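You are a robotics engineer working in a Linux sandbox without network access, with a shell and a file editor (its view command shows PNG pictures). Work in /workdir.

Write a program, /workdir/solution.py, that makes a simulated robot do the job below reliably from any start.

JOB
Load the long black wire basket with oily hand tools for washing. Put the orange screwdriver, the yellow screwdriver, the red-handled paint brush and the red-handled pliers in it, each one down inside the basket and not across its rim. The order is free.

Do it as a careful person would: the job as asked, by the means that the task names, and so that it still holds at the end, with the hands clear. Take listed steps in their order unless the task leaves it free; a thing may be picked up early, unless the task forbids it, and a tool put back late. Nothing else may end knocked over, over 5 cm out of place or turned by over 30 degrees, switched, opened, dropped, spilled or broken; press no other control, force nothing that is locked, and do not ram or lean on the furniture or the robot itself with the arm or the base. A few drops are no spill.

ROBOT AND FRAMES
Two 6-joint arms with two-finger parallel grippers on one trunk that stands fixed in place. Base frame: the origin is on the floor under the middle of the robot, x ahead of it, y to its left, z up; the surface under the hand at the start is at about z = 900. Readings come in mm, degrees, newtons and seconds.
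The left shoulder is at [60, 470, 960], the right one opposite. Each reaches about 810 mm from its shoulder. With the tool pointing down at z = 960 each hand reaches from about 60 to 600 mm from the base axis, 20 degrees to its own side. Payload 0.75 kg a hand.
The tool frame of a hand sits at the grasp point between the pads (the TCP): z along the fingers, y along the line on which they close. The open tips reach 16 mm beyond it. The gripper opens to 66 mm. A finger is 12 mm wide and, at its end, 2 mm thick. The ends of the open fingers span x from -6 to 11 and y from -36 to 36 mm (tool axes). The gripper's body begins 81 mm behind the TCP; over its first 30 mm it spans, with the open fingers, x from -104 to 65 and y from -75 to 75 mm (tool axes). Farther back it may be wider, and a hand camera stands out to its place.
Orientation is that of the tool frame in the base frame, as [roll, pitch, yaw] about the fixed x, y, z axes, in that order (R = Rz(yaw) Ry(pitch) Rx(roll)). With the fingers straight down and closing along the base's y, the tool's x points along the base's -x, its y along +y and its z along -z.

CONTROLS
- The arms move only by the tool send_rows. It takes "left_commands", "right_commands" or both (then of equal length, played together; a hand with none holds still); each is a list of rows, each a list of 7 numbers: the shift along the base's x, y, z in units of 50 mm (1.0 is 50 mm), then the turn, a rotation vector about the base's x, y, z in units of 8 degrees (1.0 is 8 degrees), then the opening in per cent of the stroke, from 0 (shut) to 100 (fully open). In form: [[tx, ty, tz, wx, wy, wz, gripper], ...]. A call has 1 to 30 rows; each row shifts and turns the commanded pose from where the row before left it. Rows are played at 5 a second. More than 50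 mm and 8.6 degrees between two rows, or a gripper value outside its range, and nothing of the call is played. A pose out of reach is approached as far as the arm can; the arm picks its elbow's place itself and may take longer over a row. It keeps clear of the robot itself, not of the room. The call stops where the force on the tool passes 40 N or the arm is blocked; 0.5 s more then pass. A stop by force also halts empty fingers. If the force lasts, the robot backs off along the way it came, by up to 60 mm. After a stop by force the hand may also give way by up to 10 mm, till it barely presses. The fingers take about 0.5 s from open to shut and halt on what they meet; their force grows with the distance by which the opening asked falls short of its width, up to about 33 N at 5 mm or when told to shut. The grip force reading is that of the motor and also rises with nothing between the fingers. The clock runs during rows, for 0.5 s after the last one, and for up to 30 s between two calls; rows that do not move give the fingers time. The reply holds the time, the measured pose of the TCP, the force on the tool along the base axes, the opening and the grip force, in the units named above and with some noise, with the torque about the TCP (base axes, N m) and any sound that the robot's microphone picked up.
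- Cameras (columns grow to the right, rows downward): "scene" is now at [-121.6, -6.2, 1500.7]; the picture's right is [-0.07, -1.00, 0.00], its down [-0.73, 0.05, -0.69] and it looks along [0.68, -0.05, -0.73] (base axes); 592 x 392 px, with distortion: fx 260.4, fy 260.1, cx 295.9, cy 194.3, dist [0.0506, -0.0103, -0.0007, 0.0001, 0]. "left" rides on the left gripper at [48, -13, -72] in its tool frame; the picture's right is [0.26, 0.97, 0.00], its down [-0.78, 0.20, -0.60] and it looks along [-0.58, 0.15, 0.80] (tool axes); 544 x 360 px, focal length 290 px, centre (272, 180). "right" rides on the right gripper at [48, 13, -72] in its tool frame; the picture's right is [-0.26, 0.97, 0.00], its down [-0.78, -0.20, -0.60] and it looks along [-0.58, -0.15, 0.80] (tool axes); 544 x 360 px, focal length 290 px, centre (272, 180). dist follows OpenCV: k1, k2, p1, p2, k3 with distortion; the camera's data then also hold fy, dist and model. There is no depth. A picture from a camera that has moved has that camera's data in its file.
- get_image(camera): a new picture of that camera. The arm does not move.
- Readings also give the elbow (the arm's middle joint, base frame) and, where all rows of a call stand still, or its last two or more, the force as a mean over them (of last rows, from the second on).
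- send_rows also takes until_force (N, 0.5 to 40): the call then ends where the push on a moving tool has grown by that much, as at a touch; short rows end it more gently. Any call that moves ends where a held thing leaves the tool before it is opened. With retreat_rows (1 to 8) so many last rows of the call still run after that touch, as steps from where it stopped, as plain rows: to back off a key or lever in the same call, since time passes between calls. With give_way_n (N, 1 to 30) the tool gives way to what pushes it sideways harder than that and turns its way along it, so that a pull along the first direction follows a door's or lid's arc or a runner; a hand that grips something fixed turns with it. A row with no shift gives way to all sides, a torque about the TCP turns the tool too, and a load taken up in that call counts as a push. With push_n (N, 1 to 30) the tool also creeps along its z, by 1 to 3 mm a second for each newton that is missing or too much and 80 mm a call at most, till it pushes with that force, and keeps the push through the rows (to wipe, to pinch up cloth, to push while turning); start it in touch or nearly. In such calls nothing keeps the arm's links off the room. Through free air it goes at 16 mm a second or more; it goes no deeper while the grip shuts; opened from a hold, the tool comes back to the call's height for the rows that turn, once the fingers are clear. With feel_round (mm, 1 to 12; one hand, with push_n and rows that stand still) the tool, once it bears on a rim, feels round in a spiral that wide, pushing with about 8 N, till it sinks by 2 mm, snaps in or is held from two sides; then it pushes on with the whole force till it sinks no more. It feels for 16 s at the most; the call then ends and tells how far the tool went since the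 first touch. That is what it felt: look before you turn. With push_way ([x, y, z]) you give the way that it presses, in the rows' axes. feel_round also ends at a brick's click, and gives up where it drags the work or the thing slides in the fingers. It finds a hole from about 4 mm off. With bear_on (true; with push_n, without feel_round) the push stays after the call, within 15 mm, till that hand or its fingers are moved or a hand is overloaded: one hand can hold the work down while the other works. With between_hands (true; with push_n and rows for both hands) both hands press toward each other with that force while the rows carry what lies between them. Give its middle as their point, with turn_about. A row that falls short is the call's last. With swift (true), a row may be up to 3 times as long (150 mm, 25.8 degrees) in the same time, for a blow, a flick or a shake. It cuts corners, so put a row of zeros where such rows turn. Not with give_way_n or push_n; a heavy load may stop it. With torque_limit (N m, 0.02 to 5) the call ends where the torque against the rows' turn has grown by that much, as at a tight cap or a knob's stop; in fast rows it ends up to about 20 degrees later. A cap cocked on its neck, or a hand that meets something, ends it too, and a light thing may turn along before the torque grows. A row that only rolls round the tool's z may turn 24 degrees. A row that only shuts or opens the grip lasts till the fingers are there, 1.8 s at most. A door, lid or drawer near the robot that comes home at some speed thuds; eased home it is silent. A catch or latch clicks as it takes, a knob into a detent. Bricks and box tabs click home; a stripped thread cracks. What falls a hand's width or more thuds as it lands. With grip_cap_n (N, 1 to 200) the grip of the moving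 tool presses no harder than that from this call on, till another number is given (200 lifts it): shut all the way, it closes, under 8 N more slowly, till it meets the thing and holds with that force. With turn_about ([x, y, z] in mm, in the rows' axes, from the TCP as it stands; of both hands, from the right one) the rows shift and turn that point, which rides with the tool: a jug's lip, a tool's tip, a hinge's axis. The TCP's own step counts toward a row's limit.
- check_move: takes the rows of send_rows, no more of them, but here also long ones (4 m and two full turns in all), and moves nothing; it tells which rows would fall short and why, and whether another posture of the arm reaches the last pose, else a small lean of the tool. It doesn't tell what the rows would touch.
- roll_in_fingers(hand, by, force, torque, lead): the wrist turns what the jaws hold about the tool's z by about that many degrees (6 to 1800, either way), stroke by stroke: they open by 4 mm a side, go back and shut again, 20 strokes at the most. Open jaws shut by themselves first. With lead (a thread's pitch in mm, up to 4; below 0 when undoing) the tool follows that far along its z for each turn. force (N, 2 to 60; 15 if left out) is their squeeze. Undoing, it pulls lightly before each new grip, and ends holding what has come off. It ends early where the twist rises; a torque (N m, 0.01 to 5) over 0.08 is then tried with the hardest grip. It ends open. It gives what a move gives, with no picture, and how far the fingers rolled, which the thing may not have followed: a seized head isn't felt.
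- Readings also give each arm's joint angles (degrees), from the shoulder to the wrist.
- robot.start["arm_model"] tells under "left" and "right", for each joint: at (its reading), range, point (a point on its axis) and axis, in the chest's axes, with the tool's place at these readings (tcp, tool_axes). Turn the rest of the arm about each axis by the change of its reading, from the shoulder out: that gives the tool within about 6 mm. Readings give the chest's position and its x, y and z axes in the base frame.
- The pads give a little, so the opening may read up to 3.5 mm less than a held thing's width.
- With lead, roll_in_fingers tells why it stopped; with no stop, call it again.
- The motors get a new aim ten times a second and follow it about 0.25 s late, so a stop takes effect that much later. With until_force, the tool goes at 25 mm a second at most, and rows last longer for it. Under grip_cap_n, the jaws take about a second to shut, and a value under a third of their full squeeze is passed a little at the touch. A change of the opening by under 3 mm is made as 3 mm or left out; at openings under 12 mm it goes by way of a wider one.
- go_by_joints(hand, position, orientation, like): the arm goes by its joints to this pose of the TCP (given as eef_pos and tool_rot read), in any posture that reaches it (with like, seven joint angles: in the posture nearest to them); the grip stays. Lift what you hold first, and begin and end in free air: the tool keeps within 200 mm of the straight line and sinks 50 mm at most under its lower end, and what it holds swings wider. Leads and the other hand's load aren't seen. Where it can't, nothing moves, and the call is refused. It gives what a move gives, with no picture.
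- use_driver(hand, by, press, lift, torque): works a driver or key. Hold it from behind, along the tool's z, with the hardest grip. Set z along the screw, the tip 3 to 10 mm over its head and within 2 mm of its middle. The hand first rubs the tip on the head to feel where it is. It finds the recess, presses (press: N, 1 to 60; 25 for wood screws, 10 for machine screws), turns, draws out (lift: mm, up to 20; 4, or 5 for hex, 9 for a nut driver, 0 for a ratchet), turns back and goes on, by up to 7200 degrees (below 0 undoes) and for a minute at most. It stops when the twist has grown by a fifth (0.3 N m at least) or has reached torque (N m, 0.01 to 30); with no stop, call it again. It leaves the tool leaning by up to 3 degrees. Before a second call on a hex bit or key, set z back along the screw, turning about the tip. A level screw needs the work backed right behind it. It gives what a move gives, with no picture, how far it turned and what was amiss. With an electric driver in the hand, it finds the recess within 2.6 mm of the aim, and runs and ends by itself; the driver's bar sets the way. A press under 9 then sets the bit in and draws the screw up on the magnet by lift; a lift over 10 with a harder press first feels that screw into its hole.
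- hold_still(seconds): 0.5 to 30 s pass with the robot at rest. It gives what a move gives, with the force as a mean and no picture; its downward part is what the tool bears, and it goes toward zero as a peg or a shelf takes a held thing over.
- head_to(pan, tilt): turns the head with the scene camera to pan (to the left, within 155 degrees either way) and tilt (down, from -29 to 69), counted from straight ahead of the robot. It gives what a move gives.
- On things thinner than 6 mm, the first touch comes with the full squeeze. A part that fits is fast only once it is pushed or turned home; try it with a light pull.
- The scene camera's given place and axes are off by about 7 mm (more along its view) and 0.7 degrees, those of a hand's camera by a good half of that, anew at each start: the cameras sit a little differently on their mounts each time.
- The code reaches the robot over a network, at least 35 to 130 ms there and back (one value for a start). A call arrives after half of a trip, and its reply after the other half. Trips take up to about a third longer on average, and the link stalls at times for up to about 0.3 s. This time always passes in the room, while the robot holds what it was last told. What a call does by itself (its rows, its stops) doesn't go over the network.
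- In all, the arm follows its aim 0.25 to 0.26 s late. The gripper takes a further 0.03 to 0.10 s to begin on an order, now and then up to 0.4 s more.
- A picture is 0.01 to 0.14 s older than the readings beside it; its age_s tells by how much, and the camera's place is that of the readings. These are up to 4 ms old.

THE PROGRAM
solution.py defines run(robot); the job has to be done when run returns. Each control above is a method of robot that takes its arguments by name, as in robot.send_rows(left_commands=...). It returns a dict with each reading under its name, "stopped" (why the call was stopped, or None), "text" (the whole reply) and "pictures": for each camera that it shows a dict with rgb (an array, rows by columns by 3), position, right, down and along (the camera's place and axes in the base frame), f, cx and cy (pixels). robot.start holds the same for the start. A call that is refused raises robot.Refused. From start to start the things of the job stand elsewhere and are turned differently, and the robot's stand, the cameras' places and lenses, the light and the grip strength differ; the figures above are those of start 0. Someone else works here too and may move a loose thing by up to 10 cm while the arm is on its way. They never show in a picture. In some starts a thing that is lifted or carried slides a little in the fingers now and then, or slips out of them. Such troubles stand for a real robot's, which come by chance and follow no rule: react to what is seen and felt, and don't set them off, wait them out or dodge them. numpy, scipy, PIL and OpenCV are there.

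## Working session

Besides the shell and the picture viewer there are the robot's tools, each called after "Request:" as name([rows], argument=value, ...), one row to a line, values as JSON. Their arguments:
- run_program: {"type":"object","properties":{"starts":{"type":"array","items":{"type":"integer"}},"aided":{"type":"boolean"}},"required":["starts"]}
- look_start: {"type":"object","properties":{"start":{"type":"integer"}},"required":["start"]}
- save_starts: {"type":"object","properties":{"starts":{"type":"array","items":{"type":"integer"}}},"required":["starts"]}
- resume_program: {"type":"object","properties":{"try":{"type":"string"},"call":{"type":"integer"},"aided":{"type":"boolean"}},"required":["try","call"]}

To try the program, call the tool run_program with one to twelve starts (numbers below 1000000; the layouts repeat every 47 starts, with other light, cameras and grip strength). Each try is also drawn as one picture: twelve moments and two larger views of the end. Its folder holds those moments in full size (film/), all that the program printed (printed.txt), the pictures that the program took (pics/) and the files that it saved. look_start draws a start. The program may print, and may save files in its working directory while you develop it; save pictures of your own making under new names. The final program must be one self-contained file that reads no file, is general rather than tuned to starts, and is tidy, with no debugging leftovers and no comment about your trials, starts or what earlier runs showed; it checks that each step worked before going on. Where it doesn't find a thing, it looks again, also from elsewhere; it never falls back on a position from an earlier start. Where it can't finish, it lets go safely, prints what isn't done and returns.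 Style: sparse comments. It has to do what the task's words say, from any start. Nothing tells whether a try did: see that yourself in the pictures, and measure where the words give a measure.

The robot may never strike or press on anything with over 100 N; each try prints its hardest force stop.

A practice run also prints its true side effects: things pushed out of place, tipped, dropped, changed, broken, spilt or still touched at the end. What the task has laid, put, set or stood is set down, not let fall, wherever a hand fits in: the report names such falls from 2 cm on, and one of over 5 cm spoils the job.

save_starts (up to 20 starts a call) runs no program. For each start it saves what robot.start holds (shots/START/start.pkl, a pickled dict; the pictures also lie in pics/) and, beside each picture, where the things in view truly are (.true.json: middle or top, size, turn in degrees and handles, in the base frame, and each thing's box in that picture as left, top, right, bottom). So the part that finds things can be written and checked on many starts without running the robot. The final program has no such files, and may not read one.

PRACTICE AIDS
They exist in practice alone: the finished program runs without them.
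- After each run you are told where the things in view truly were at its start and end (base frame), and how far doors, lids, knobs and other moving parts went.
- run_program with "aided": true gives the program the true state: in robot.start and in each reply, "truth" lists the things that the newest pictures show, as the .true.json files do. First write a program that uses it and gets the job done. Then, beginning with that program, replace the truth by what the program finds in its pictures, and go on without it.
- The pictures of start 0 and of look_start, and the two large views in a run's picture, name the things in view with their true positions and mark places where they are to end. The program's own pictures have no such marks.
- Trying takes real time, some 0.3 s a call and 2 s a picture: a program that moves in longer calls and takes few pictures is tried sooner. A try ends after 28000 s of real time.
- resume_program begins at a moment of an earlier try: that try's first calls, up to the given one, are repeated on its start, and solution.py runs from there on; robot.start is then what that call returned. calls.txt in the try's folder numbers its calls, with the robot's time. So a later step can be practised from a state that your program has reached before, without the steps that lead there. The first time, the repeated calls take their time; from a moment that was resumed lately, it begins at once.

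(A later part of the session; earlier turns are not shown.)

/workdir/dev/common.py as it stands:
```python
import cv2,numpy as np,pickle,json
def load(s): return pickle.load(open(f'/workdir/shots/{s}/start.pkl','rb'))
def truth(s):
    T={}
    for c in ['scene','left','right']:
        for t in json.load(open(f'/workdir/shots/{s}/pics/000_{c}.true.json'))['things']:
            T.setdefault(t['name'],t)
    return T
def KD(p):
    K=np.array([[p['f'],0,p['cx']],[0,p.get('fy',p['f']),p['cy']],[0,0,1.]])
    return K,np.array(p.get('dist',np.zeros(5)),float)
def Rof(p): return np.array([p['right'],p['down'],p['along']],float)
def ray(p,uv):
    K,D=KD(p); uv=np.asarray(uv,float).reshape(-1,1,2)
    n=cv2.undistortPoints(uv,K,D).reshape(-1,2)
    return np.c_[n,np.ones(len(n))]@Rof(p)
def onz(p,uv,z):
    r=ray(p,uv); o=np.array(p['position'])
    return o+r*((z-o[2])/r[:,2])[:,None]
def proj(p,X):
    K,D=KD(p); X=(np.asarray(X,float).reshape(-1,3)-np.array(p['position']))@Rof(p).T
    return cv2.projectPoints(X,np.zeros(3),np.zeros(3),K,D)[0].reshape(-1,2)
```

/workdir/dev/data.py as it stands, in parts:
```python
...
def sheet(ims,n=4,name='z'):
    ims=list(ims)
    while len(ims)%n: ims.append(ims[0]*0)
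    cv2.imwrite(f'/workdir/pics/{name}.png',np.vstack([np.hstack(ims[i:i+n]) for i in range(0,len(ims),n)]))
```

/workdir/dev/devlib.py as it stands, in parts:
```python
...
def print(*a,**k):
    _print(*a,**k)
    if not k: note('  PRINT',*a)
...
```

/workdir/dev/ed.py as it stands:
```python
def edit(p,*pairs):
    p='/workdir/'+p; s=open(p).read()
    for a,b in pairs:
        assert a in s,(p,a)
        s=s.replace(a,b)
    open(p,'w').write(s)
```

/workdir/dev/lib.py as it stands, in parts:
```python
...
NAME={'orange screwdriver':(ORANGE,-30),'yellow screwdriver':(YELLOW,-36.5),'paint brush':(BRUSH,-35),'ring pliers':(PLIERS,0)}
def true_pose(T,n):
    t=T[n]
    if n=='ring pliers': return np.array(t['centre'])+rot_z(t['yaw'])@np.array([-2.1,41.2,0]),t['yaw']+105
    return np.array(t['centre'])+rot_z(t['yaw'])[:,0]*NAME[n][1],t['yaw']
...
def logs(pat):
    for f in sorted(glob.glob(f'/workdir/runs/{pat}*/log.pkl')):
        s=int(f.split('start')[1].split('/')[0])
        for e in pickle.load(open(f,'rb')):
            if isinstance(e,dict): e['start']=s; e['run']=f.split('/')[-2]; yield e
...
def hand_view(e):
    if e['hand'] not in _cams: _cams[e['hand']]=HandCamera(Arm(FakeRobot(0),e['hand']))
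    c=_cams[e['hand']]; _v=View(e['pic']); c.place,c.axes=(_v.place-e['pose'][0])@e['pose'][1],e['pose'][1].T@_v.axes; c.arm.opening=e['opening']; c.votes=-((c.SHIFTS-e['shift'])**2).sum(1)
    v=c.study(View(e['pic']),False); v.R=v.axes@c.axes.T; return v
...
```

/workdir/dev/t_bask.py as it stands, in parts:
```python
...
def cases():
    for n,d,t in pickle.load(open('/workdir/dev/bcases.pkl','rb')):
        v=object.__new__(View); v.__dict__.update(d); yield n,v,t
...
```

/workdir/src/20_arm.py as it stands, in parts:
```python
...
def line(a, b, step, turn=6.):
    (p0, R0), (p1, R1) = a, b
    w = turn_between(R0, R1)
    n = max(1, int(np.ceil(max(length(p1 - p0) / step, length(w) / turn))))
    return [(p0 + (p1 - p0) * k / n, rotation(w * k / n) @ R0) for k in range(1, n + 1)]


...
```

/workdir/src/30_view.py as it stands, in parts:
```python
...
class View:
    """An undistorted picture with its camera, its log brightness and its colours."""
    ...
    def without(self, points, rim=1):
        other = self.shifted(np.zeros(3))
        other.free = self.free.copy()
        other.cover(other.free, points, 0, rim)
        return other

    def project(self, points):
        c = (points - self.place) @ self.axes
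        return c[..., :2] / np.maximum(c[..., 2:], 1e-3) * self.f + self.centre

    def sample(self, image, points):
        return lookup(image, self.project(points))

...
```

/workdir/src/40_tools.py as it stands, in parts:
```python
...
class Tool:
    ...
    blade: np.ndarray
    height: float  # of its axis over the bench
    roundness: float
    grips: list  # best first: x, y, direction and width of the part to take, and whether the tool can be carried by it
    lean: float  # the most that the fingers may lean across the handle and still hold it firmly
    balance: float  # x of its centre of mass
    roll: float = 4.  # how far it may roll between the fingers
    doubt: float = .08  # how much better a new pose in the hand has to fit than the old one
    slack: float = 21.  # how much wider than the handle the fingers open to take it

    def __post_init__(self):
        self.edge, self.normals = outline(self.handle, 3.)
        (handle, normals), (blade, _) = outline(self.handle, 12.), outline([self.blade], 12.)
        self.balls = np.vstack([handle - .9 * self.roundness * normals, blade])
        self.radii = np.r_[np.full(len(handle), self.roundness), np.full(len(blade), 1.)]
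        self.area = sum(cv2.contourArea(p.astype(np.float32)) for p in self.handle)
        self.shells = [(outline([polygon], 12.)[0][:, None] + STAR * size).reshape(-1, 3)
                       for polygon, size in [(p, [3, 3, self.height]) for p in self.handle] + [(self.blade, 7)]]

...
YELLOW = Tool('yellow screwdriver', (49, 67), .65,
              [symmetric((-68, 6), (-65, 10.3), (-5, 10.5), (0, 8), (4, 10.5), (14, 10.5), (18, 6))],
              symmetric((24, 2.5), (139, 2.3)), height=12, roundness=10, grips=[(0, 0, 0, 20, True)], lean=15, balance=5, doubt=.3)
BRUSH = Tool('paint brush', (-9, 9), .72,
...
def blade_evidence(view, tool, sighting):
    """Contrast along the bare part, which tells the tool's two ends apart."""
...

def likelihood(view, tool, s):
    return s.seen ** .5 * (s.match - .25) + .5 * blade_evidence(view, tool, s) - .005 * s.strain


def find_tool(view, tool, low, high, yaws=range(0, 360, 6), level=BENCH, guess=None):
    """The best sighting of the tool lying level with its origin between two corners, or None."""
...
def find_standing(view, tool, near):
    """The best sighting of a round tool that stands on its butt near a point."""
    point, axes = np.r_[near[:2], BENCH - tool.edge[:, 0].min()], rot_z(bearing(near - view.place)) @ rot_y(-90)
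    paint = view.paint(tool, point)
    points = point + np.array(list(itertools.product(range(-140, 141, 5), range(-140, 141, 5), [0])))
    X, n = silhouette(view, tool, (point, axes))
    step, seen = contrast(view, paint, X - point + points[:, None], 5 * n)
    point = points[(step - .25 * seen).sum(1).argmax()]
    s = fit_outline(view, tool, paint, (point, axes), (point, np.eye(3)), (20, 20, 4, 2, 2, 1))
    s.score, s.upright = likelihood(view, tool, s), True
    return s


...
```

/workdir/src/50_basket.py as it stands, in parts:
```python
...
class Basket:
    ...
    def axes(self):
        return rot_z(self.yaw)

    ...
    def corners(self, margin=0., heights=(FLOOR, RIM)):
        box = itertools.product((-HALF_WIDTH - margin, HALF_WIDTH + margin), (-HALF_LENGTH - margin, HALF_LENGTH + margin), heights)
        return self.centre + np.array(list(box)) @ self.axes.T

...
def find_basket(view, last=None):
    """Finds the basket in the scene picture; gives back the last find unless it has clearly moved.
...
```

View /workdir/pics/z.png

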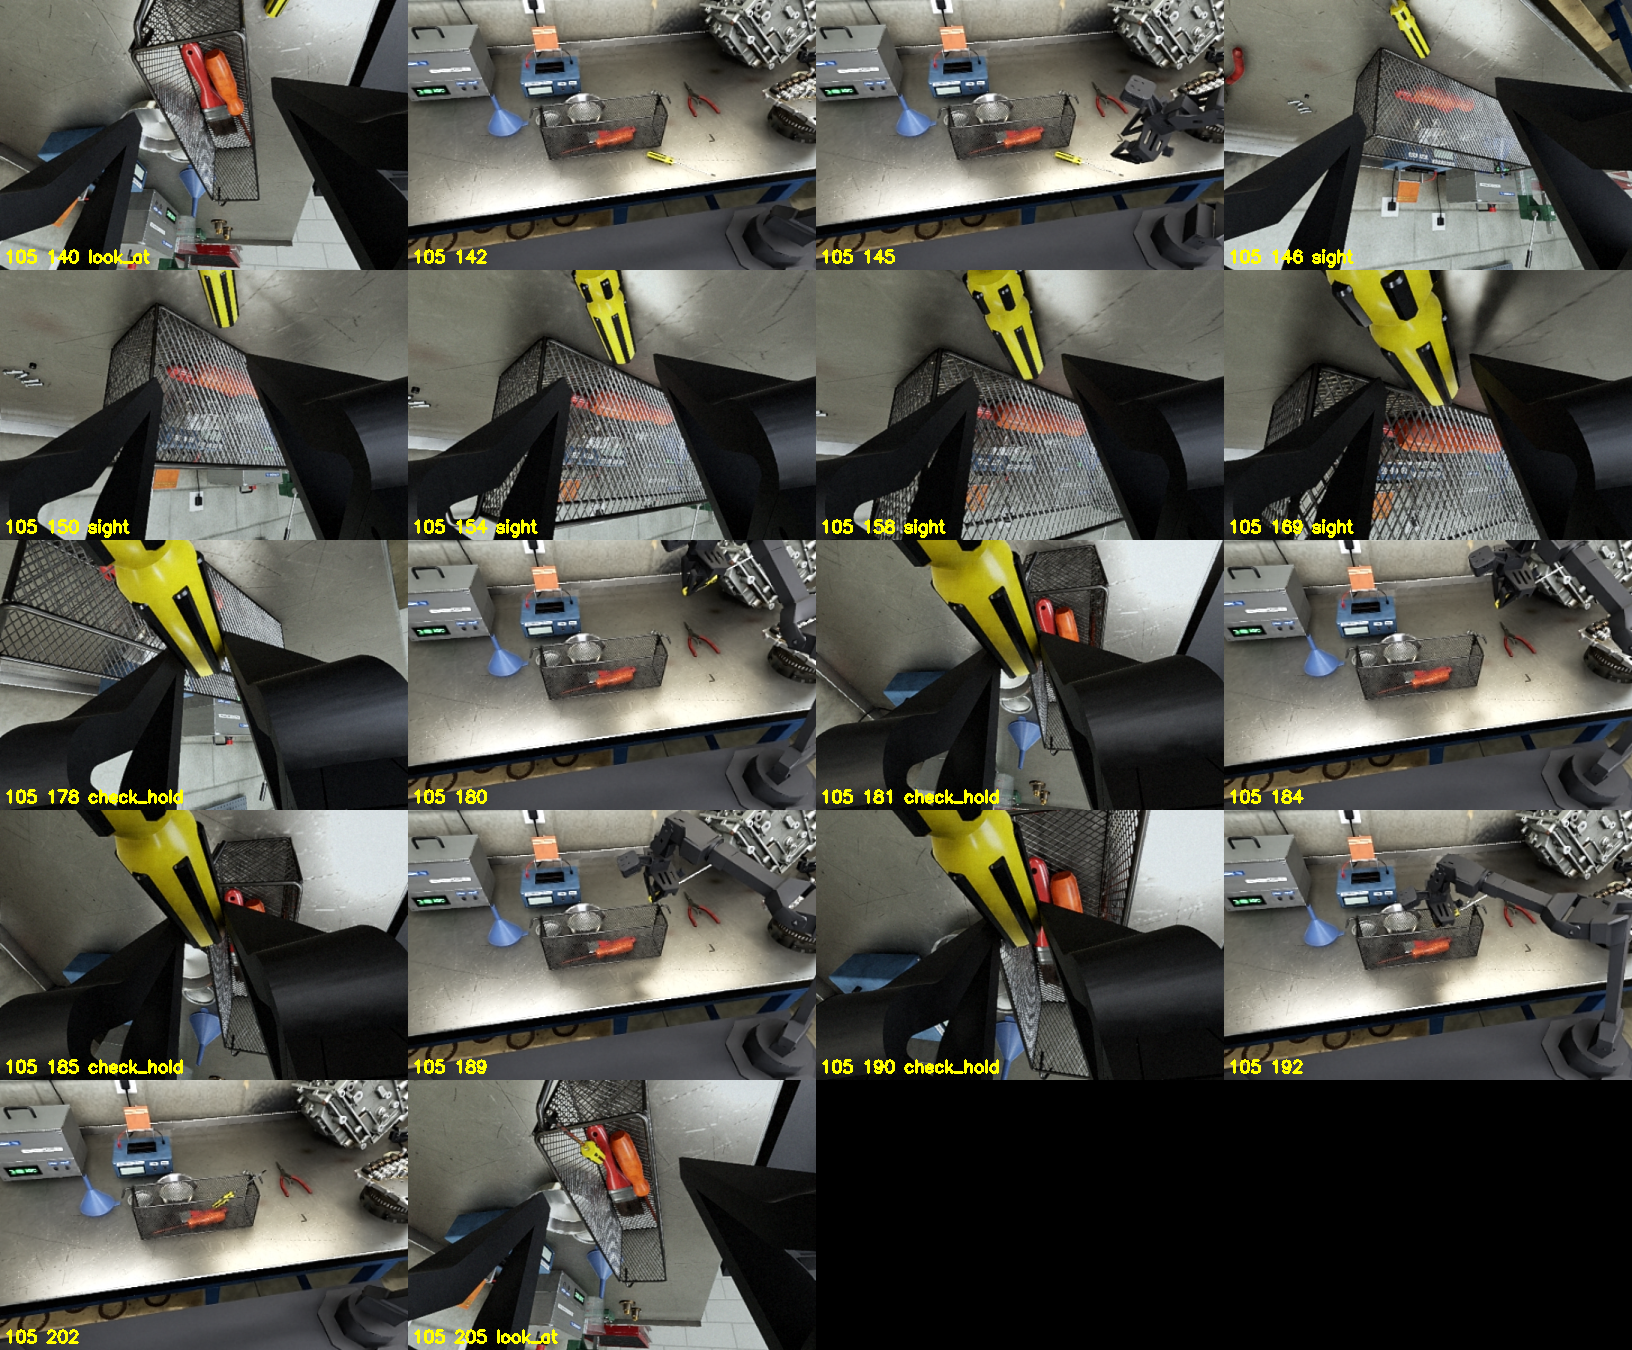

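```bash
cd /workdir && cat dev/t_leads.py && cat dev/data.py && cat dev/lib.py | head -40 && cat mk.sh && ls runs | awk -F_ '{print $1}' | uniq -c | tail -15
```

```text
import re,glob,numpy as np
real=[];false=[]
for f in sorted(glob.glob('/workdir/runs/0[23][0-9]_*/notes.txt')):
    if int(f.split('/')[-2][:3])<22: continue
    for l in open(f):
        m=re.search(r'locate (UP)?S\(\[ *([-\d.]+) +([-\d.]+) +([-\d.]+)\] \S+ seen (\S+) m (\S+) f (\S+) st (\S+) sc (\S+)\) (.*?) T\(\[(\S+), (\S+), (\S+)\]',l)
        if m:
            x,y,z,seen,mm,fl,st,sc=map(float,m.groups()[1:9]); T=np.array(list(map(float,m.groups()[10:13])))
            (real if np.hypot(x-T[0],y-T[1])<90 else false).append((f.split('/')[-2],l.split()[0],m.group(10),seen,mm,fl,sc))
print(len(real),len(false))
for r in false: print('FALSE',r)
for r in sorted(real,key=lambda r:r[-1])[:25]: print('real',r)
import pickle,glob,numpy as np,cv2
def pics(run):
    for f in sorted(glob.glob(f'/workdir/runs/{run}_*/log.pkl')):
        s=int(f.split('start')[1].split('/')[0])
        for e in pickle.load(open(f,'rb')):
            if e[0]=='pic': yield (s,)+e[1:]
def sheet(ims,n=4,name='z'):
    ims=list(ims)
    while len(ims)%n: ims.append(ims[0]*0)
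    cv2.imwrite(f'/workdir/pics/{name}.png',np.vstack([np.hstack(ims[i:i+n]) for i in range(0,len(ims),n)]))
import sys,glob,time; sys.path.insert(0,'/workdir/dev')
import common
from data import *
for _f in sorted(glob.glob('/workdir/src/[1-7]*.py')): exec(compile(open(_f).read(),_f,'exec'))
np.set_printoptions(precision=1,suppress=True,linewidth=200)
NAME={'orange screwdriver':(ORANGE,-30),'yellow screwdriver':(YELLOW,-36.5),'paint brush':(BRUSH,-35),'ring pliers':(PLIERS,0)}
def true_pose(T,n):
    t=T[n]
    if n=='ring pliers': return np.array(t['centre'])+rot_z(t['yaw'])@np.array([-2.1,41.2,0]),t['yaw']+105
    return np.array(t['centre'])+rot_z(t['yaw'])[:,0]*NAME[n][1],t['yaw']
class FakeRobot:
    def __init__(s,n): s.start=common.load(n)
    def get_image(s,camera): return {'pictures':{camera:s.pic}}
def draw_tool(im,v,tool,point,yaw,col=(0,255,0),k=1):
    for p in tool.handle+[tool.blade]:
        X=point+np.pad(p,((0,0),(0,1)))@rot_z(yaw).T
        cv2.polylines(im,[np.rint(v.project(X).clip(-2000,2000)*k*8).astype(np.int32)],True,col,1,cv2.LINE_AA,3)
import pickle
BYNAME={t.name:t for t in TOOLS}
def logs(pat):
    for f in sorted(glob.glob(f'/workdir/runs/{pat}*/log.pkl')):
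        s=int(f.split('start')[1].split('/')[0])
        for e in pickle.load(open(f,'rb')):
            if isinstance(e,dict): e['start']=s; e['run']=f.split('/')[-2]; yield e
_cams={}
def hand_view(e):
    if e['hand'] not in _cams: _cams[e['hand']]=HandCamera(Arm(FakeRobot(0),e['hand']))
    c=_cams[e['hand']]; _v=View(e['pic']); c.place,c.axes=(_v.place-e['pose'][0])@e['pose'][1],e['pose'][1].T@_v.axes; c.arm.opening=e['opening']; c.votes=-((c.SHIFTS-e['shift'])**2).sum(1)
    v=c.study(View(e['pic']),False); v.R=v.axes@c.axes.T; return v
def draw_sighting(im,v,tool,f,col=(0,255,0),k=1):
    for p in tool.handle+[tool.blade]:
        X=f.point+np.pad(outline([p],3.)[0][:,:2],((0,0),(0,1)))@f.axes.T; X=X[(X-v.place)@v.axes[:,2]>10]
        if len(X): cv2.polylines(im,[np.rint(v.project(X).clip(-2000,2000)*k*8).astype(np.int32)],True,col,1,cv2.LINE_AA,3)
#!/bin/bash
cd /workdir; cat "$@" > solution.py
      4 018
      1 019
      4 020
      1 021
      1 022
      4 023
      2 024
      4 025
     12 026
      4 027
     12 028
     12 029
      1 030
     12 031
     12 032
```

```bash
cd /workdir && cat dev/common.py && cat > dev/t_dir.py <<'EOF'
import sys; sys.path.insert(0,'/workdir/dev')
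from lib import *
import os
def stripes(view,tool,s,plain=(-14,-2),striped=(-52,-30)):
    m=[]
    for a,b in (plain,striped):
        P=np.array([[x,7*np.sin(t),7*np.cos(t)] for x in np.linspace(a,b,7) for t in np.linspace(-1.1,1.1,13)])
        X=s.point+P@s.axes.T
        if (view.sample(view.free,X)>.99).mean()<.7: return 0.
        m.append(view.sample(view.light,X).mean())
    return m[0]-m[1]
rows=[]
def test(tag,v,T,name):
    tool=NAME[name][0]
    p,yaw=true_pose(T,name)
    out=[]
    for y in (yaw,yaw+180):
        s=find_tool(v,tool,p[:2]-110,p[:2]+110,y+np.arange(-18,19,6))
        out.append(s)
    if out[0] is None or not out[0].clear: return
    a,b=out
    rows.append((tag,name,a.score,b.score if b else -1,blade_evidence(v,tool,a),blade_evidence(v,tool,b) if b else 0,stripes(v,tool,a) if tool is YELLOW else 0,stripes(v,tool,b) if b and tool is YELLOW else 0))
mode=sys.argv[1]
if mode=='scene':
    for n in sorted(int(d) for d in os.listdir('/workdir/shots')):
        st=common.load(n); T={t['name']:t for t in common.truth(n,'scene')}
        v=View(st['pictures']['scene'])
        v=v.without(find_basket(v).corners(-4)) if 0 else v.without(Basket(np.r_[T['mesh basket']['top'][:2],0],0).corners(-4))
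        for name in ('yellow screwdriver','orange screwdriver','paint brush'):
            if name in T: test(n,v,T,name)
else:
    for pat in ('025','026','027','028','029','031','032'):
        last=None
        for e in logs(pat):
            if e['kind']=='hand' and e['by']=='sight' and e['pose'][0][2]>1040:
                T=e['truth']
                for name in ('yellow screwdriver','orange screwdriver','paint brush'):
                    if name in T and T[name]['centre'][2]<925 and T[name]['tilt']<12 and np.hypot(*(np.array(T[name]['centre'][:2])-T['mesh basket']['top'][:2]))>90 and np.hypot(*(true_pose(T,name)[0][:2]-e['pose'][0][:2]))<170:
                        test((e['run'],e['n']),hand_view(e),T,name)
pickle.dump(rows,open(f'/workdir/dev/dir_{mode}.pkl','wb'))
for name in NAME:
    r=[x for x in rows if x[1]==name]
    print(name,len(r))
    for x in sorted(r,key=lambda x:x[2]-x[3])[:10]: print('  ',x[0],np.round(x[2:],2).tolist())
    if name.startswith('yel'):
        print('  by stripes')
        for x in sorted(r,key=lambda x:x[6]-x[7])[:10]: print('  ',x[0],np.round(x[2:],2).tolist())
        print(np.percentile([x[6] for x in r],[5,25,50,75,95]).round(2).tolist(),np.percentile([x[7] for x in r],[5,25,50,75,95]).round(2).tolist())
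EOF
(timeout 560 python3 dev/t_dir.py scene > /tmp/a.txt 2>&1 &  timeout 560 python3 dev/t_dir.py hand > /tmp/b.txt 2>&1; wait); cat /tmp/a.txt /tmp/b.txt
```

```text
import cv2,numpy as np,pickle,json
def load(s): return pickle.load(open(f'/workdir/shots/{s}/start.pkl','rb'))
def truth(s):
    T={}
    for c in ['scene','left','right']:
        for t in json.load(open(f'/workdir/shots/{s}/pics/000_{c}.true.json'))['things']:
            T.setdefault(t['name'],t)
    return T
def KD(p):
    K=np.array([[p['f'],0,p['cx']],[0,p.get('fy',p['f']),p['cy']],[0,0,1.]])
    return K,np.array(p.get('dist',np.zeros(5)),float)
def Rof(p): return np.array([p['right'],p['down'],p['along']],float)
def ray(p,uv):
    K,D=KD(p); uv=np.asarray(uv,float).reshape(-1,1,2)
    n=cv2.undistortPoints(uv,K,D).reshape(-1,2)
    return np.c_[n,np.ones(len(n))]@Rof(p)
def onz(p,uv,z):
    r=ray(p,uv); o=np.array(p['position'])
    return o+r*((z-o[2])/r[:,2])[:,None]
def proj(p,X):
    K,D=KD(p); X=(np.asarray(X,float).reshape(-1,3)-np.array(p['position']))@Rof(p).T
    return cv2.projectPoints(X,np.zeros(3),np.zeros(3),K,D)[0].reshape(-1,2)
Traceback (most recent call last):
  File "/workdir/dev/t_dir.py", line 26, in <module>
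    st=common.load(n); T={t['name']:t for t in common.truth(n,'scene')}
                                               ~~~~~~~~~~~~^^^^^^^^^^^
TypeError: truth() takes 1 positional argument but 2 were given
Traceback (most recent call last):
  File "/workdir/dev/t_dir.py", line 38, in <module>
    if name in T and T[name]['centre'][2]<925 and T[name]['tilt']<12 and np.hypot(*(np.array(T[name]['centre'][:2])-T['mesh basket']['top'][:2]))>90 and np.hypot(*(true_pose(T,name)[0][:2]-e['pose'][0][:2]))<170:
                                                                                                                    ~~~~~~~~~~~~~~~~^^^^^^^
KeyError: 'top'
```

```bash
cd /workdir && python3 - <<'EOF'
import sys; sys.path.insert(0,'/workdir/dev')
from ed import edit
edit('dev/t_dir.py',("T={t['name']:t for t in common.truth(n,'scene')}","T=common.truth(n)"),
("Basket(np.r_[T['mesh basket']['top'][:2],0],0)","Basket(np.r_[bc(T),0],0)"),
("-T['mesh basket']['top'][:2]))","-bc(T)))"),
("rows=[]\n","rows=[]\nbc=lambda T:(T['mesh basket'].get('top') or T['mesh basket']['centre'])[:2]\n"))
EOF
(timeout 560 python3 dev/t_dir.py scene > /tmp/a.txt 2>&1 &  timeout 560 python3 dev/t_dir.py hand > /tmp/b.txt 2>&1; wait); cat /tmp/a.txt /tmp/b.txt
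```

```text
Traceback (most recent call last):
  File "/workdir/dev/t_dir.py", line 29, in <module>
    v=v.without(find_basket(v).corners(-4)) if 0 else v.without(Basket(np.r_[bc(T),0],0).corners(-4))
                                                                             ~~^^^
  File "/workdir/dev/t_dir.py", line 13, in <lambda>
    bc=lambda T:(T['mesh basket'].get('top') or T['mesh basket']['centre'])[:2]
                 ~^^^^^^^^^^^^^^^
KeyError: 'mesh basket'
orange screwdriver 90
   ('032_start97', 19) [1.04, 0.96, 0.0, 0.15, 0.0, 0.0]
   ('026_start52', 18) [1.2, 1.0, 0.51, 0.0, 0.0, 0.0]
   ('032_start107', 487) [0.77, 0.52, 0.0, -0.31, 0.0, 0.0]
   ('026_start60', 21) [1.08, 0.83, 0.51, 0.0, 0.0, 0.0]
   ('032_start107', 569) [0.76, 0.5, 0.0, -0.28, 0.0, 0.0]
   ('032_start101', 23) [0.88, 0.61, 0.06, -0.19, 0.0, 0.0]
   ('032_start107', 707) [0.75, 0.46, 0.08, -0.34, 0.0, 0.0]
   ('026_start61', 19) [1.11, 0.81, 0.37, 0.0, 0.0, 0.0]
   ('029_start96', 19) [1.3, 0.99, 0.5, 0.0, 0.0, 0.0]
   ('026_start62', 19) [1.31, 0.97, 0.15, -0.11, 0.0, 0.0]
yellow screwdriver 125
   ('032_start105', 146) [1.52, 1.59, 0.0, 0.2, 0.29, -0.17]
   ('027_start50', 143) [1.19, 1.18, 0.05, 0.0, 0.05, -0.13]
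   ('026_start58', 133) [1.5, 1.48, 0.0, 0.03, 0.32, -0.2]
   ('028_start73', 256) [1.26, 1.24, 0.15, -0.0, 0.19, -0.17]
   ('028_start73', 215) [1.23, 1.2, 0.16, -0.01, 0.2, -0.14]
   ('029_start73', 145) [1.19, 1.16, 0.2, 0.0, 0.19, -0.14]
   ('028_start73', 294) [1.22, 1.18, 0.2, 0.01, 0.16, -0.14]
   ('028_start73', 333) [1.25, 1.2, 0.19, -0.01, 0.19, -0.15]
   ('031_start129', 152) [1.55, 1.47, 0.16, 0.04, 0.14, -0.18]
   ('025_start50', 18) [0.41, 0.33, 0.0, -0.14, 0.0, 0.0]
  by stripes
   ('026_start57', 198) [1.7, 1.55, 0.28, 0.0, -0.19, 0.11]
   ('025_start53', 152) [1.56, 1.18, 0.57, -0.18, -0.06, 0.04]
   ('032_start100', 142) [0.85, 0.44, 0.56, -0.23, -0.04, 0.04]
   ('025_start50', 18) [0.41, 0.33, 0.0, -0.14, 0.0, 0.0]
   ('025_start50', 57) [0.63, 0.43, 0.0, -0.3, 0.0, 0.0]
   ('026_start57', 193) [1.26, 1.15, 0.0, -0.25, 0.0, 0.0]
   ('027_start50', 18) [0.37, 0.26, 0.0, -0.21, 0.0, 0.0]
   ('028_start73', 141) [1.07, 0.93, 0.23, 0.0, 0.0, 0.0]
   ('028_start73', 175) [1.0, 0.87, 0.22, 0.0, 0.0, 0.0]
   ('028_start73', 211) [1.09, 0.95, 0.2, 0.0, 0.0, 0.0]
[0.0, 0.12, 0.25, 0.35, 0.65] [-0.44, -0.28, -0.2, -0.11, 0.0]
paint brush 87
   ('029_start76', 52) [0.7, 0.28, 0.11, 0.01, 0.0, 0.0]
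   ('028_start70', 155) [1.45, 1.02, 0.07, 0.0, 0.0, 0.0]
   ('031_start77', 81) [0.99, 0.52, -0.26, -0.31, 0.0, 0.0]
   ('028_start74', 87) [0.97, 0.46, 0.01, 0.0, 0.0, 0.0]
   ('029_start77', 83) [1.06, 0.53, -0.17, -0.32, 0.0, 0.0]
   ('032_start98', 92) [1.49, 0.95, 0.06, 0.0, 0.0, 0.0]
   ('032_start101', 93) [1.46, 0.9, -0.13, -0.28, 0.0, 0.0]
   ('031_start94', 85) [1.41, 0.83, 0.04, -0.12, 0.0, 0.0]
   ('026_start48', 113) [1.28, 0.7, 0.12, 0.0, 0.0, 0.0]
   ('031_start124', 87) [1.25, 0.67, -0.14, -0.29, 0.0, 0.0]
ring pliers 0
```

```bash
cd /workdir && python3 - <<'EOF'
import sys; sys.path.insert(0,'/workdir/dev')
from ed import edit
edit('dev/t_dir.py',("v=v.without(find_basket(v).corners(-4)) if 0 else v.without(Basket(np.r_[bc(T),0],0).corners(-4))","v=v.without(find_basket(v).corners(-4))"))
EOF
cat > dev/t_ystrip.py <<'EOF'
import sys; sys.path.insert(0,'/workdir/dev')
from lib import *
rows=[r for r in pickle.load(open('/workdir/dev/dir_hand.pkl','rb')) if r[1].startswith('yel')]
want={r[0] for r in rows}
ims=[];cases=[]
for pat in ('025','026','027','028','029','031','032'):
    for e in logs(pat):
        if e['kind']=='hand' and (e['run'],e['n']) in want:
            cases.append(e)
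pickle.dump(cases,open('/workdir/dev/ycases.pkl','wb'))
order={r[0]:r[6]-r[7] for r in rows}
cases.sort(key=lambda e:order[(e['run'],e['n'])])
for e in cases[:16]+cases[16::4]:
    v=hand_view(e); p,yaw=true_pose(e['truth'],'yellow screwdriver')
    s=find_tool(v,YELLOW,p[:2]-110,p[:2]+110,yaw+np.arange(-18,19,6))
    g=np.stack([*np.meshgrid(np.arange(-90,60,.4),np.arange(-20,20,.4)),np.zeros((100,375))],-1)
    uv=v.project(s.point+g@s.axes.T).astype(np.float32)
    im=cv2.remap(e['pic']['rgb'][:,:,::-1].copy(),uv[...,0],uv[...,1],cv2.INTER_LINEAR)
    for x in (-52,-30,-14,-2): cv2.line(im,(int((x+90)/.4),0),(int((x+90)/.4),8),(0,0,255),1)
    cv2.putText(im,'%s %d %.2f'%(e['run'],e['n'],order[(e['run'],e['n'])]),(4,96),0,.4,(0,255,255),1)
    ims.append(im)
sheet(ims,4)
EOF
(timeout 560 python3 dev/t_dir.py scene > /tmp/a.txt 2>&1 &  timeout 560 python3 dev/t_ystrip.py > /tmp/b.txt 2>&1; wait); cat /tmp/a.txt /tmp/b.txt
```

```text
orange screwdriver 84
   99 [0.72, 0.81, 0.05, 0.09, 0.0, 0.0]
   191 [0.67, 0.66, 0.01, 0.09, 0.0, 0.0]
   190 [0.76, 0.75, 0.04, -0.05, 0.0, 0.0]
   112 [0.91, 0.89, 0.12, -0.04, 0.0, 0.0]
   215 [0.9, 0.88, 0.05, -0.07, 0.0, 0.0]
   206 [1.03, 0.99, 0.13, -0.02, 0.0, 0.0]
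   12 [1.06, 1.02, 0.16, 0.03, 0.0, 0.0]
   18 [1.0, 0.95, 0.2, 0.05, 0.0, 0.0]
   159 [0.97, 0.91, 0.2, 0.03, 0.0, 0.0]
   223 [1.09, 1.03, 0.26, 0.13, 0.0, 0.0]
yellow screwdriver 136
   105 [1.11, 1.32, -0.23, 0.23, 0.19, -0.24]
   145 [1.08, 1.29, -0.25, 0.18, 0.09, -0.08]
   4 [0.98, 1.18, -0.25, 0.17, 0.12, -0.11]
   11 [0.99, 1.18, -0.28, 0.16, 0.12, -0.11]
   239 [1.26, 1.44, -0.24, 0.11, 0.12, -0.11]
   152 [1.14, 1.29, -0.18, 0.14, 0.18, -0.18]
   192 [1.07, 1.21, -0.2, 0.07, 0.12, -0.12]
   169 [0.68, 0.79, -0.25, 0.0, 0.13, -0.13]
   191 [1.15, 1.25, -0.15, 0.08, 0.03, -0.03]
   144 [1.18, 1.28, -0.14, 0.07, 0.1, -0.14]
  by stripes
   161 [1.78, 1.52, 0.38, -0.13, -0.02, -0.02]
   151 [1.51, 1.43, -0.05, -0.19, -0.0, -0.03]
   20 [1.64, 1.42, 0.18, -0.2, -0.01, -0.04]
   104 [1.46, 1.42, -0.13, -0.19, 0.01, -0.02]
   164 [1.39, 1.32, -0.13, -0.22, 0.03, -0.02]
   191 [1.15, 1.25, -0.15, 0.08, 0.03, -0.03]
   208 [1.82, 1.55, 0.37, -0.12, 0.02, -0.05]
   218 [1.33, 1.29, 0.0, -0.08, 0.06, -0.02]
   110 [1.21, 1.2, -0.19, -0.22, 0.05, -0.03]
   193 [1.38, 1.34, 0.1, 0.08, 0.03, -0.05]
[0.03, 0.1, 0.16, 0.22, 0.3] [-0.23, -0.15, -0.12, -0.09, -0.04]
paint brush 136
   100 [0.92, 0.63, 0.06, -0.27, 0.0, 0.0]
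   0 [1.05, 0.71, 0.04, -0.17, 0.0, 0.0]
   235 [1.02, 0.67, 0.11, -0.14, 0.0, 0.0]
   241 [0.94, 0.59, 0.11, -0.28, 0.0, 0.0]
   194 [0.92, 0.57, 0.1, -0.28, 0.0, 0.0]
   147 [1.05, 0.67, 0.05, -0.26, 0.0, 0.0]
   10 [1.01, 0.63, 0.0, -0.36, 0.0, 0.0]
   188 [0.87, 0.48, 0.03, -0.17, 0.0, 0.0]
   242 [0.92, 0.51, 0.0, -0.27, 0.0, 0.0]
   141 [1.18, 0.77, 0.08, -0.11, 0.0, 0.0]
ring pliers 0
```

View /workdir/pics/z.png

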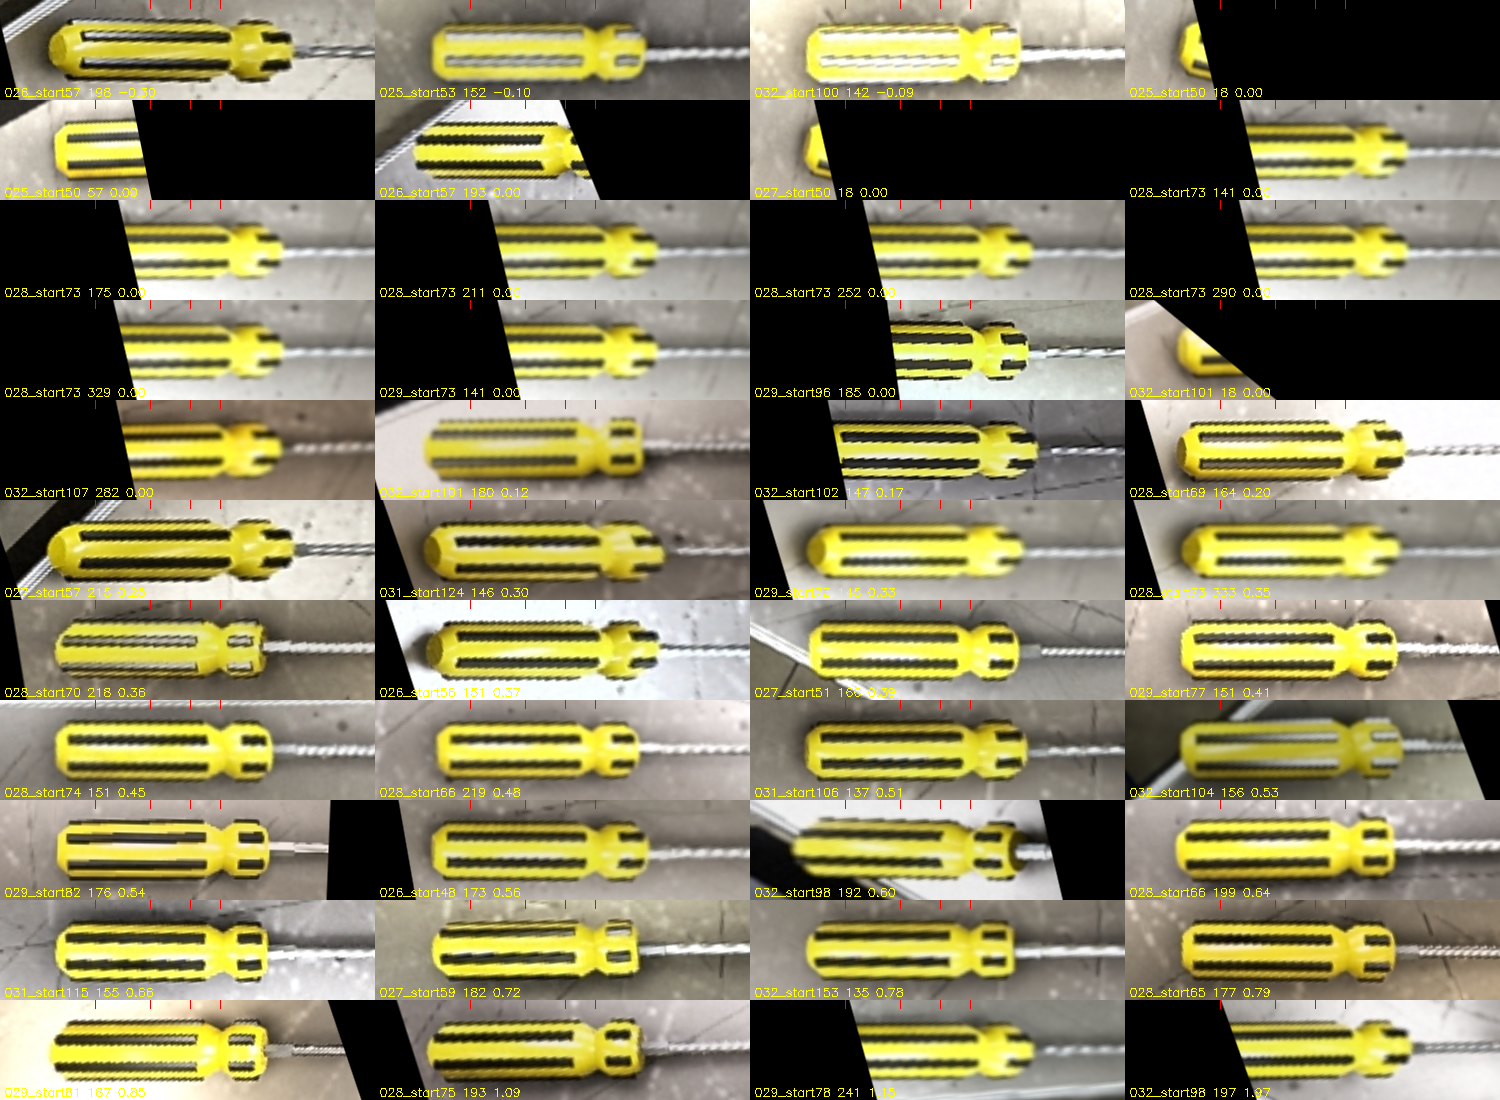

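```bash
cd /workdir && python3 - <<'EOF'
import sys; sys.path.insert(0,'/workdir/dev')
from ed import edit
edit('src/40_tools.py',
("""def likelihood(view, tool, s):
    return s.seen ** .5 * (s.match - .25) + .5 * blade_evidence(view, tool, s) - .005 * s.strain
""",'''def stripe_evidence(view, tool, sighting):
    """How much stronger the colour is at the plain neck of a striped handle than toward its butt."""
    spots = np.array([[x, 9 * np.sin(a), 9 * np.cos(a)] for x in np.linspace(-4, 4, 5) for a in np.linspace(-.9, .9, 15)])
    X = sighting.point + np.array([spots, spots - [50, 0, 0]]) @ sighting.axes.T
    if not tool.striped or sighting.upright or view.sample(view.free, X).min() < .99:
        return 0.
    neck, butt = view.sample(view.hsv[..., 1] * view.hsv[..., 2], X).mean(1)
    return np.clip((neck - butt) / max(neck, butt, 30), -.35, .35)


def likelihood(view, tool, s):
    return s.seen ** .5 * (s.match - .25) + .5 * blade_evidence(view, tool, s) + .8 * stripe_evidence(view, tool, s) - .005 * s.strain
'''),
("""    slack: float = 21.  # how much wider than the handle the fingers open to take it
""","""    slack: float = 21.  # how much wider than the handle the fingers open to take it
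    striped: bool = False
"""),
("balance=5, doubt=.3)","balance=5, doubt=.3, striped=True)"),
("    s.score, s.upright = likelihood(view, tool, s), True\n","    s.upright = True\n    s.score = likelihood(view, tool, s)\n"))
edit('dev/t_dir.py',("stripes(v,tool,a) if tool is YELLOW else 0,stripes(v,tool,b) if b and tool is YELLOW else 0","stripe_evidence(v,tool,a),stripe_evidence(v,tool,b) if b else 0"))
EOF
(timeout 560 python3 dev/t_dir.py scene > /tmp/a.txt 2>&1 &  timeout 560 python3 dev/t_dir.py hand > /tmp/b.txt 2>&1; wait); grep -A22 yellow /tmp/a.txt;  grep -A22 yellow /tmp/b.txt
```

```text
yellow screwdriver 136
   11 [1.09, 1.12, -0.28, 0.16, 0.12, -0.07]
   24 [1.13, 1.06, -0.25, -0.3, 0.03, -0.02]
   242 [1.18, 1.08, -0.24, -0.04, 0.1, -0.12]
   105 [1.27, 1.17, -0.23, 0.23, 0.19, -0.2]
   169 [0.8, 0.68, -0.25, 0.0, 0.15, -0.13]
   191 [1.27, 1.13, -0.15, 0.08, 0.15, -0.15]
   205 [1.34, 1.16, -0.29, -0.29, 0.12, -0.12]
   10 [1.52, 1.34, -0.08, -0.17, 0.08, -0.08]
   145 [1.27, 1.09, -0.25, 0.18, 0.24, -0.25]
   7 [1.65, 1.46, -0.15, -0.04, 0.14, -0.15]
  by stripes
   24 [1.13, 1.06, -0.25, -0.3, 0.03, -0.02]
   21 [1.41, 1.22, -0.18, -0.35, 0.07, -0.07]
   29 [1.45, 1.06, 0.23, -0.36, 0.07, -0.07]
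   10 [1.52, 1.34, -0.08, -0.17, 0.08, -0.08]
   214 [1.44, 1.22, -0.19, -0.37, 0.09, -0.09]
   11 [1.09, 1.12, -0.28, 0.16, 0.12, -0.07]
   156 [1.26, 0.98, -0.1, -0.36, 0.11, -0.1]
   221 [1.44, 1.05, 0.17, -0.27, 0.12, -0.11]
   242 [1.18, 1.08, -0.24, -0.04, 0.1, -0.12]
   164 [1.48, 1.23, -0.13, -0.22, 0.11, -0.11]
[0.11, 0.17, 0.22, 0.28, 0.35] [-0.35, -0.29, -0.22, -0.17, -0.1]
yellow screwdriver 125
   ('025_start50', 18) [0.41, 0.33, 0.0, -0.14, 0.0, 0.0]
   ('032_start105', 146) [1.6, 1.51, 0.0, 0.2, 0.1, -0.1]
   ('032_start101', 18) [0.42, 0.32, 0.0, -0.2, 0.0, 0.0]
   ('026_start57', 193) [1.26, 1.15, 0.0, -0.25, 0.0, 0.0]
   ('027_start50', 18) [0.37, 0.26, 0.0, -0.21, 0.0, 0.0]
   ('025_start50', 277) [1.19, 1.07, 0.19, 0.0, 0.0, 0.0]
   ('032_start97', 147) [1.34, 1.22, 0.21, 0.0, 0.0, 0.0]
   ('028_start73', 175) [1.0, 0.87, 0.22, 0.0, 0.0, 0.0]
   ('028_start73', 329) [1.08, 0.95, 0.23, 0.0, 0.0, 0.0]
   ('028_start73', 211) [1.09, 0.95, 0.2, 0.0, 0.0, 0.0]
  by stripes
   ('025_start50', 18) [0.41, 0.33, 0.0, -0.14, 0.0, 0.0]
   ('025_start50', 57) [0.63, 0.43, 0.0, -0.3, 0.0, 0.0]
   ('025_start50', 277) [1.19, 1.07, 0.19, 0.0, 0.0, 0.0]
   ('026_start49', 148) [1.37, 1.22, 0.29, 0.0, 0.0, 0.0]
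   ('026_start55', 148) [1.43, 1.23, 0.34, 0.0, 0.0, 0.0]
   ('026_start57', 193) [1.26, 1.15, 0.0, -0.25, 0.0, 0.0]
   ('026_start60', 162) [1.27, 1.08, 0.28, 0.0, 0.0, 0.0]
   ('027_start50', 18) [0.37, 0.26, 0.0, -0.21, 0.0, 0.0]
   ('028_start73', 141) [1.07, 0.93, 0.23, 0.0, 0.0, 0.0]
   ('028_start73', 175) [1.0, 0.87, 0.22, 0.0, 0.0, 0.0]
[0.0, 0.25, 0.35, 0.35, 0.35] [-0.35, -0.35, -0.35, -0.25, 0.0]
```

```bash
cd /workdir && grep -h -E "STOP|SHORT" runs/03[12]_*/notes.txt | cut -c1-260 | head -40; grep -h " search " runs/0[23]*/notes.txt | grep -v "search -" | cut -c1-140
```

```text
   SHORT call 264 ['right hand out of reach, approached as far as the arm can: row 2 (row 2: the arm is stretched; short by 22.0 mm and 2.0 degrees)']
   STOP call 310 stopped in row 8 (right hand): the held thing left the tool [([612.0, -417.2, 944.7], [2.6, 0.8, 0.9], 470)]
   STOP call 114 stopped in row 6 (left hand): the held thing left the tool [([410.5, 339.4, 963.0], [0.7, -0.8, 1.3], 389)]
   STOP call 188 stopped in row 8 (right hand): the held thing left the tool [([336.4, -440.4, 996.6], [4.3, 0.4, 3.9], 364)]
   STOP call 246 stopped in row 28 (right hand):  at 40 N  [([552.0, -179.1, 1161.9], [0.4, 0.5, 1.1], 596)]
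   STOP call 247 stopped in row 5 (right hand):  at 40 N  [([538.9, -163.0, 1175.2], [2.0, 1.2, 2.1], 595)]
   STOP call 240 stopped in row 15 (right hand): the held thing left the tool [([569.4, -307.8, 1152.4], [-22.5, -8.6, -16.1], 598)]
   STOP call 151 stopped in row 4 (left hand):  at 40 N  [([391.3, 30.1, 968.6], [-3.7, 5.0, -2.8], 545)]
   STOP call 50 stopped in row 1 (right hand): the held thing left the tool [([294.2, -82.4, 1086.8], [0.5, 2.6, 2.4], 507)]
   SHORT call 96 ['right hand out of reach, approached as far as the arm can: row 22 (row 22: joint 5 at its end (1 is at the shoulder); short by 7.0 mm and 7.0 degrees)']
   STOP call 213 stopped in row 9 (left hand): the held thing left the tool [([414.4, 259.4, 1021.8], [0.0, -0.9, 0.4], 486)]
   STOP call 253 stopped in row 6 (left hand): the held thing left the tool [([449.7, 230.9, 1132.8], [2.8, -2.3, 3.4], 581)]
   STOP call 466 stopped in row 1 (left hand):  at 40 N  [([659.0, 195.8, 927.4], [-2.8, 1.7, -0.5], 579)]
   STOP call 474 stopped in row 1 (left hand):  at 40 N  [([661.2, 194.6, 928.3], [8.7, -5.1, 2.9], 577)]
   STOP call 509 stopped in row 1 (right hand):  at 40 N  [([329.5, -521.4, 916.3], [-0.6, -0.3, 0.3], 314)]
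   STOP call 183 stopped in row 1 (right hand):  at 40 N  [([265.0, -406.6, 912.7], [6.3, -0.3, -2.1], 200)]
   STOP call 220 stopped in row 1 (right hand):  at 40 N  [([265.7, -406.9, 915.9], [-4.1, -1.6, 6.2], 223)]
   STOP call 57 stopped in row 20 (right hand):  at 40 N  [([451.9, -318.0, 1222.5], [-12.4, -7.6, -17.9], 600)]
   SHORT call 196 ['right hand out of reach, approached as far as the arm can: row 28 (row 28: joint 5 at its end (1 is at the shoulder); short by 10.0 mm and 6.0 degrees)']
   STOP call 196 stopped in row 29 (right hand):  at 40 N  [([387.1, -261.8, 1189.7], [-1.5, -1.6, -3.1], 583)]
   STOP call 197 stopped in row 7 (right hand):  at 40 N  [([432.2, -264.8, 1187.2], [21.1, 13.3, 19.1], 596)]
   STOP call 198 stopped in row 9 (right hand):  at 40 N  [([446.9, -297.8, 1191.2], [16.9, 7.7, 16.5], 596)]
105  226s search S([340.  16. 918.] 58 seen 0.99 m 0.48 f 0.50 st 0 sc 0.76) 
276  364s search S([ 324. -223.  912.] 95 seen 1.00 m 0.96 f 0.84 st 0 sc 1.76) 
334  476s search S([ 324. -222.  912.] 95 seen 1.00 m 0.93 f 0.81 st 0 sc 1.69) 
393  563s search S([ 325. -221.  912.] 95 seen 1.00 m 0.94 f 0.82 st 0 sc 1.71) 
418  616s search S([ 325. -223.  912.] 95 seen 1.00 m 0.92 f 0.78 st 0 sc 1.64) 
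442  661s search S([ 325. -222.  911.] 95 seen 1.00 m 0.94 f 0.82 st 0 sc 1.76) 
467  726s search S([ 324. -223.  912.] 95 seen 1.00 m 0.91 f 0.74 st 0 sc 1.61) 
490  776s search S([ 576. -507.  906.] 31 seen 1.00 m 0.88 f 0.69 st 0 sc 1.35) 
624 1029s search S([ 323. -224.  912.] 95 seen 1.00 m 0.94 f 0.82 st 0 sc 1.77) 
234  359s search S([ 633. -477.  907.] 112 seen 0.87 m 0.95 f 0.75 st 0 sc 1.53) 
333  510s search S([ 413. -306.  907.] -100 seen 0.26 m 0.47 f 0.18 st 0 sc 0.21) 
460  901s search S([369.  31. 916.] -110 seen 0.82 m 0.50 f 0.64 st 0 sc 0.95) 
480  954s search S([368.  30. 917.] -109 seen 0.81 m 0.49 f 0.65 st 0 sc 0.98) 
506 1016s search S([367.  29. 917.] -110 seen 0.82 m 0.49 f 0.63 st 0 sc 0.97) 
524 1059s search S([369.  29. 917.] -109 seen 0.80 m 0.49 f 0.62 st 0 sc 0.95) 
544 1111s search S([368.  29. 917.] -109 seen 0.80 m 0.47 f 0.59 st 0 sc 0.88) 
562 1152s search S([368.  29. 917.] -109 seen 0.80 m 0.49 f 0.64 st 0 sc 0.95) 
593 1216s search S([367.  29. 917.] -110 seen 0.82 m 0.50 f 0.64 st 0 sc 0.95) 
```

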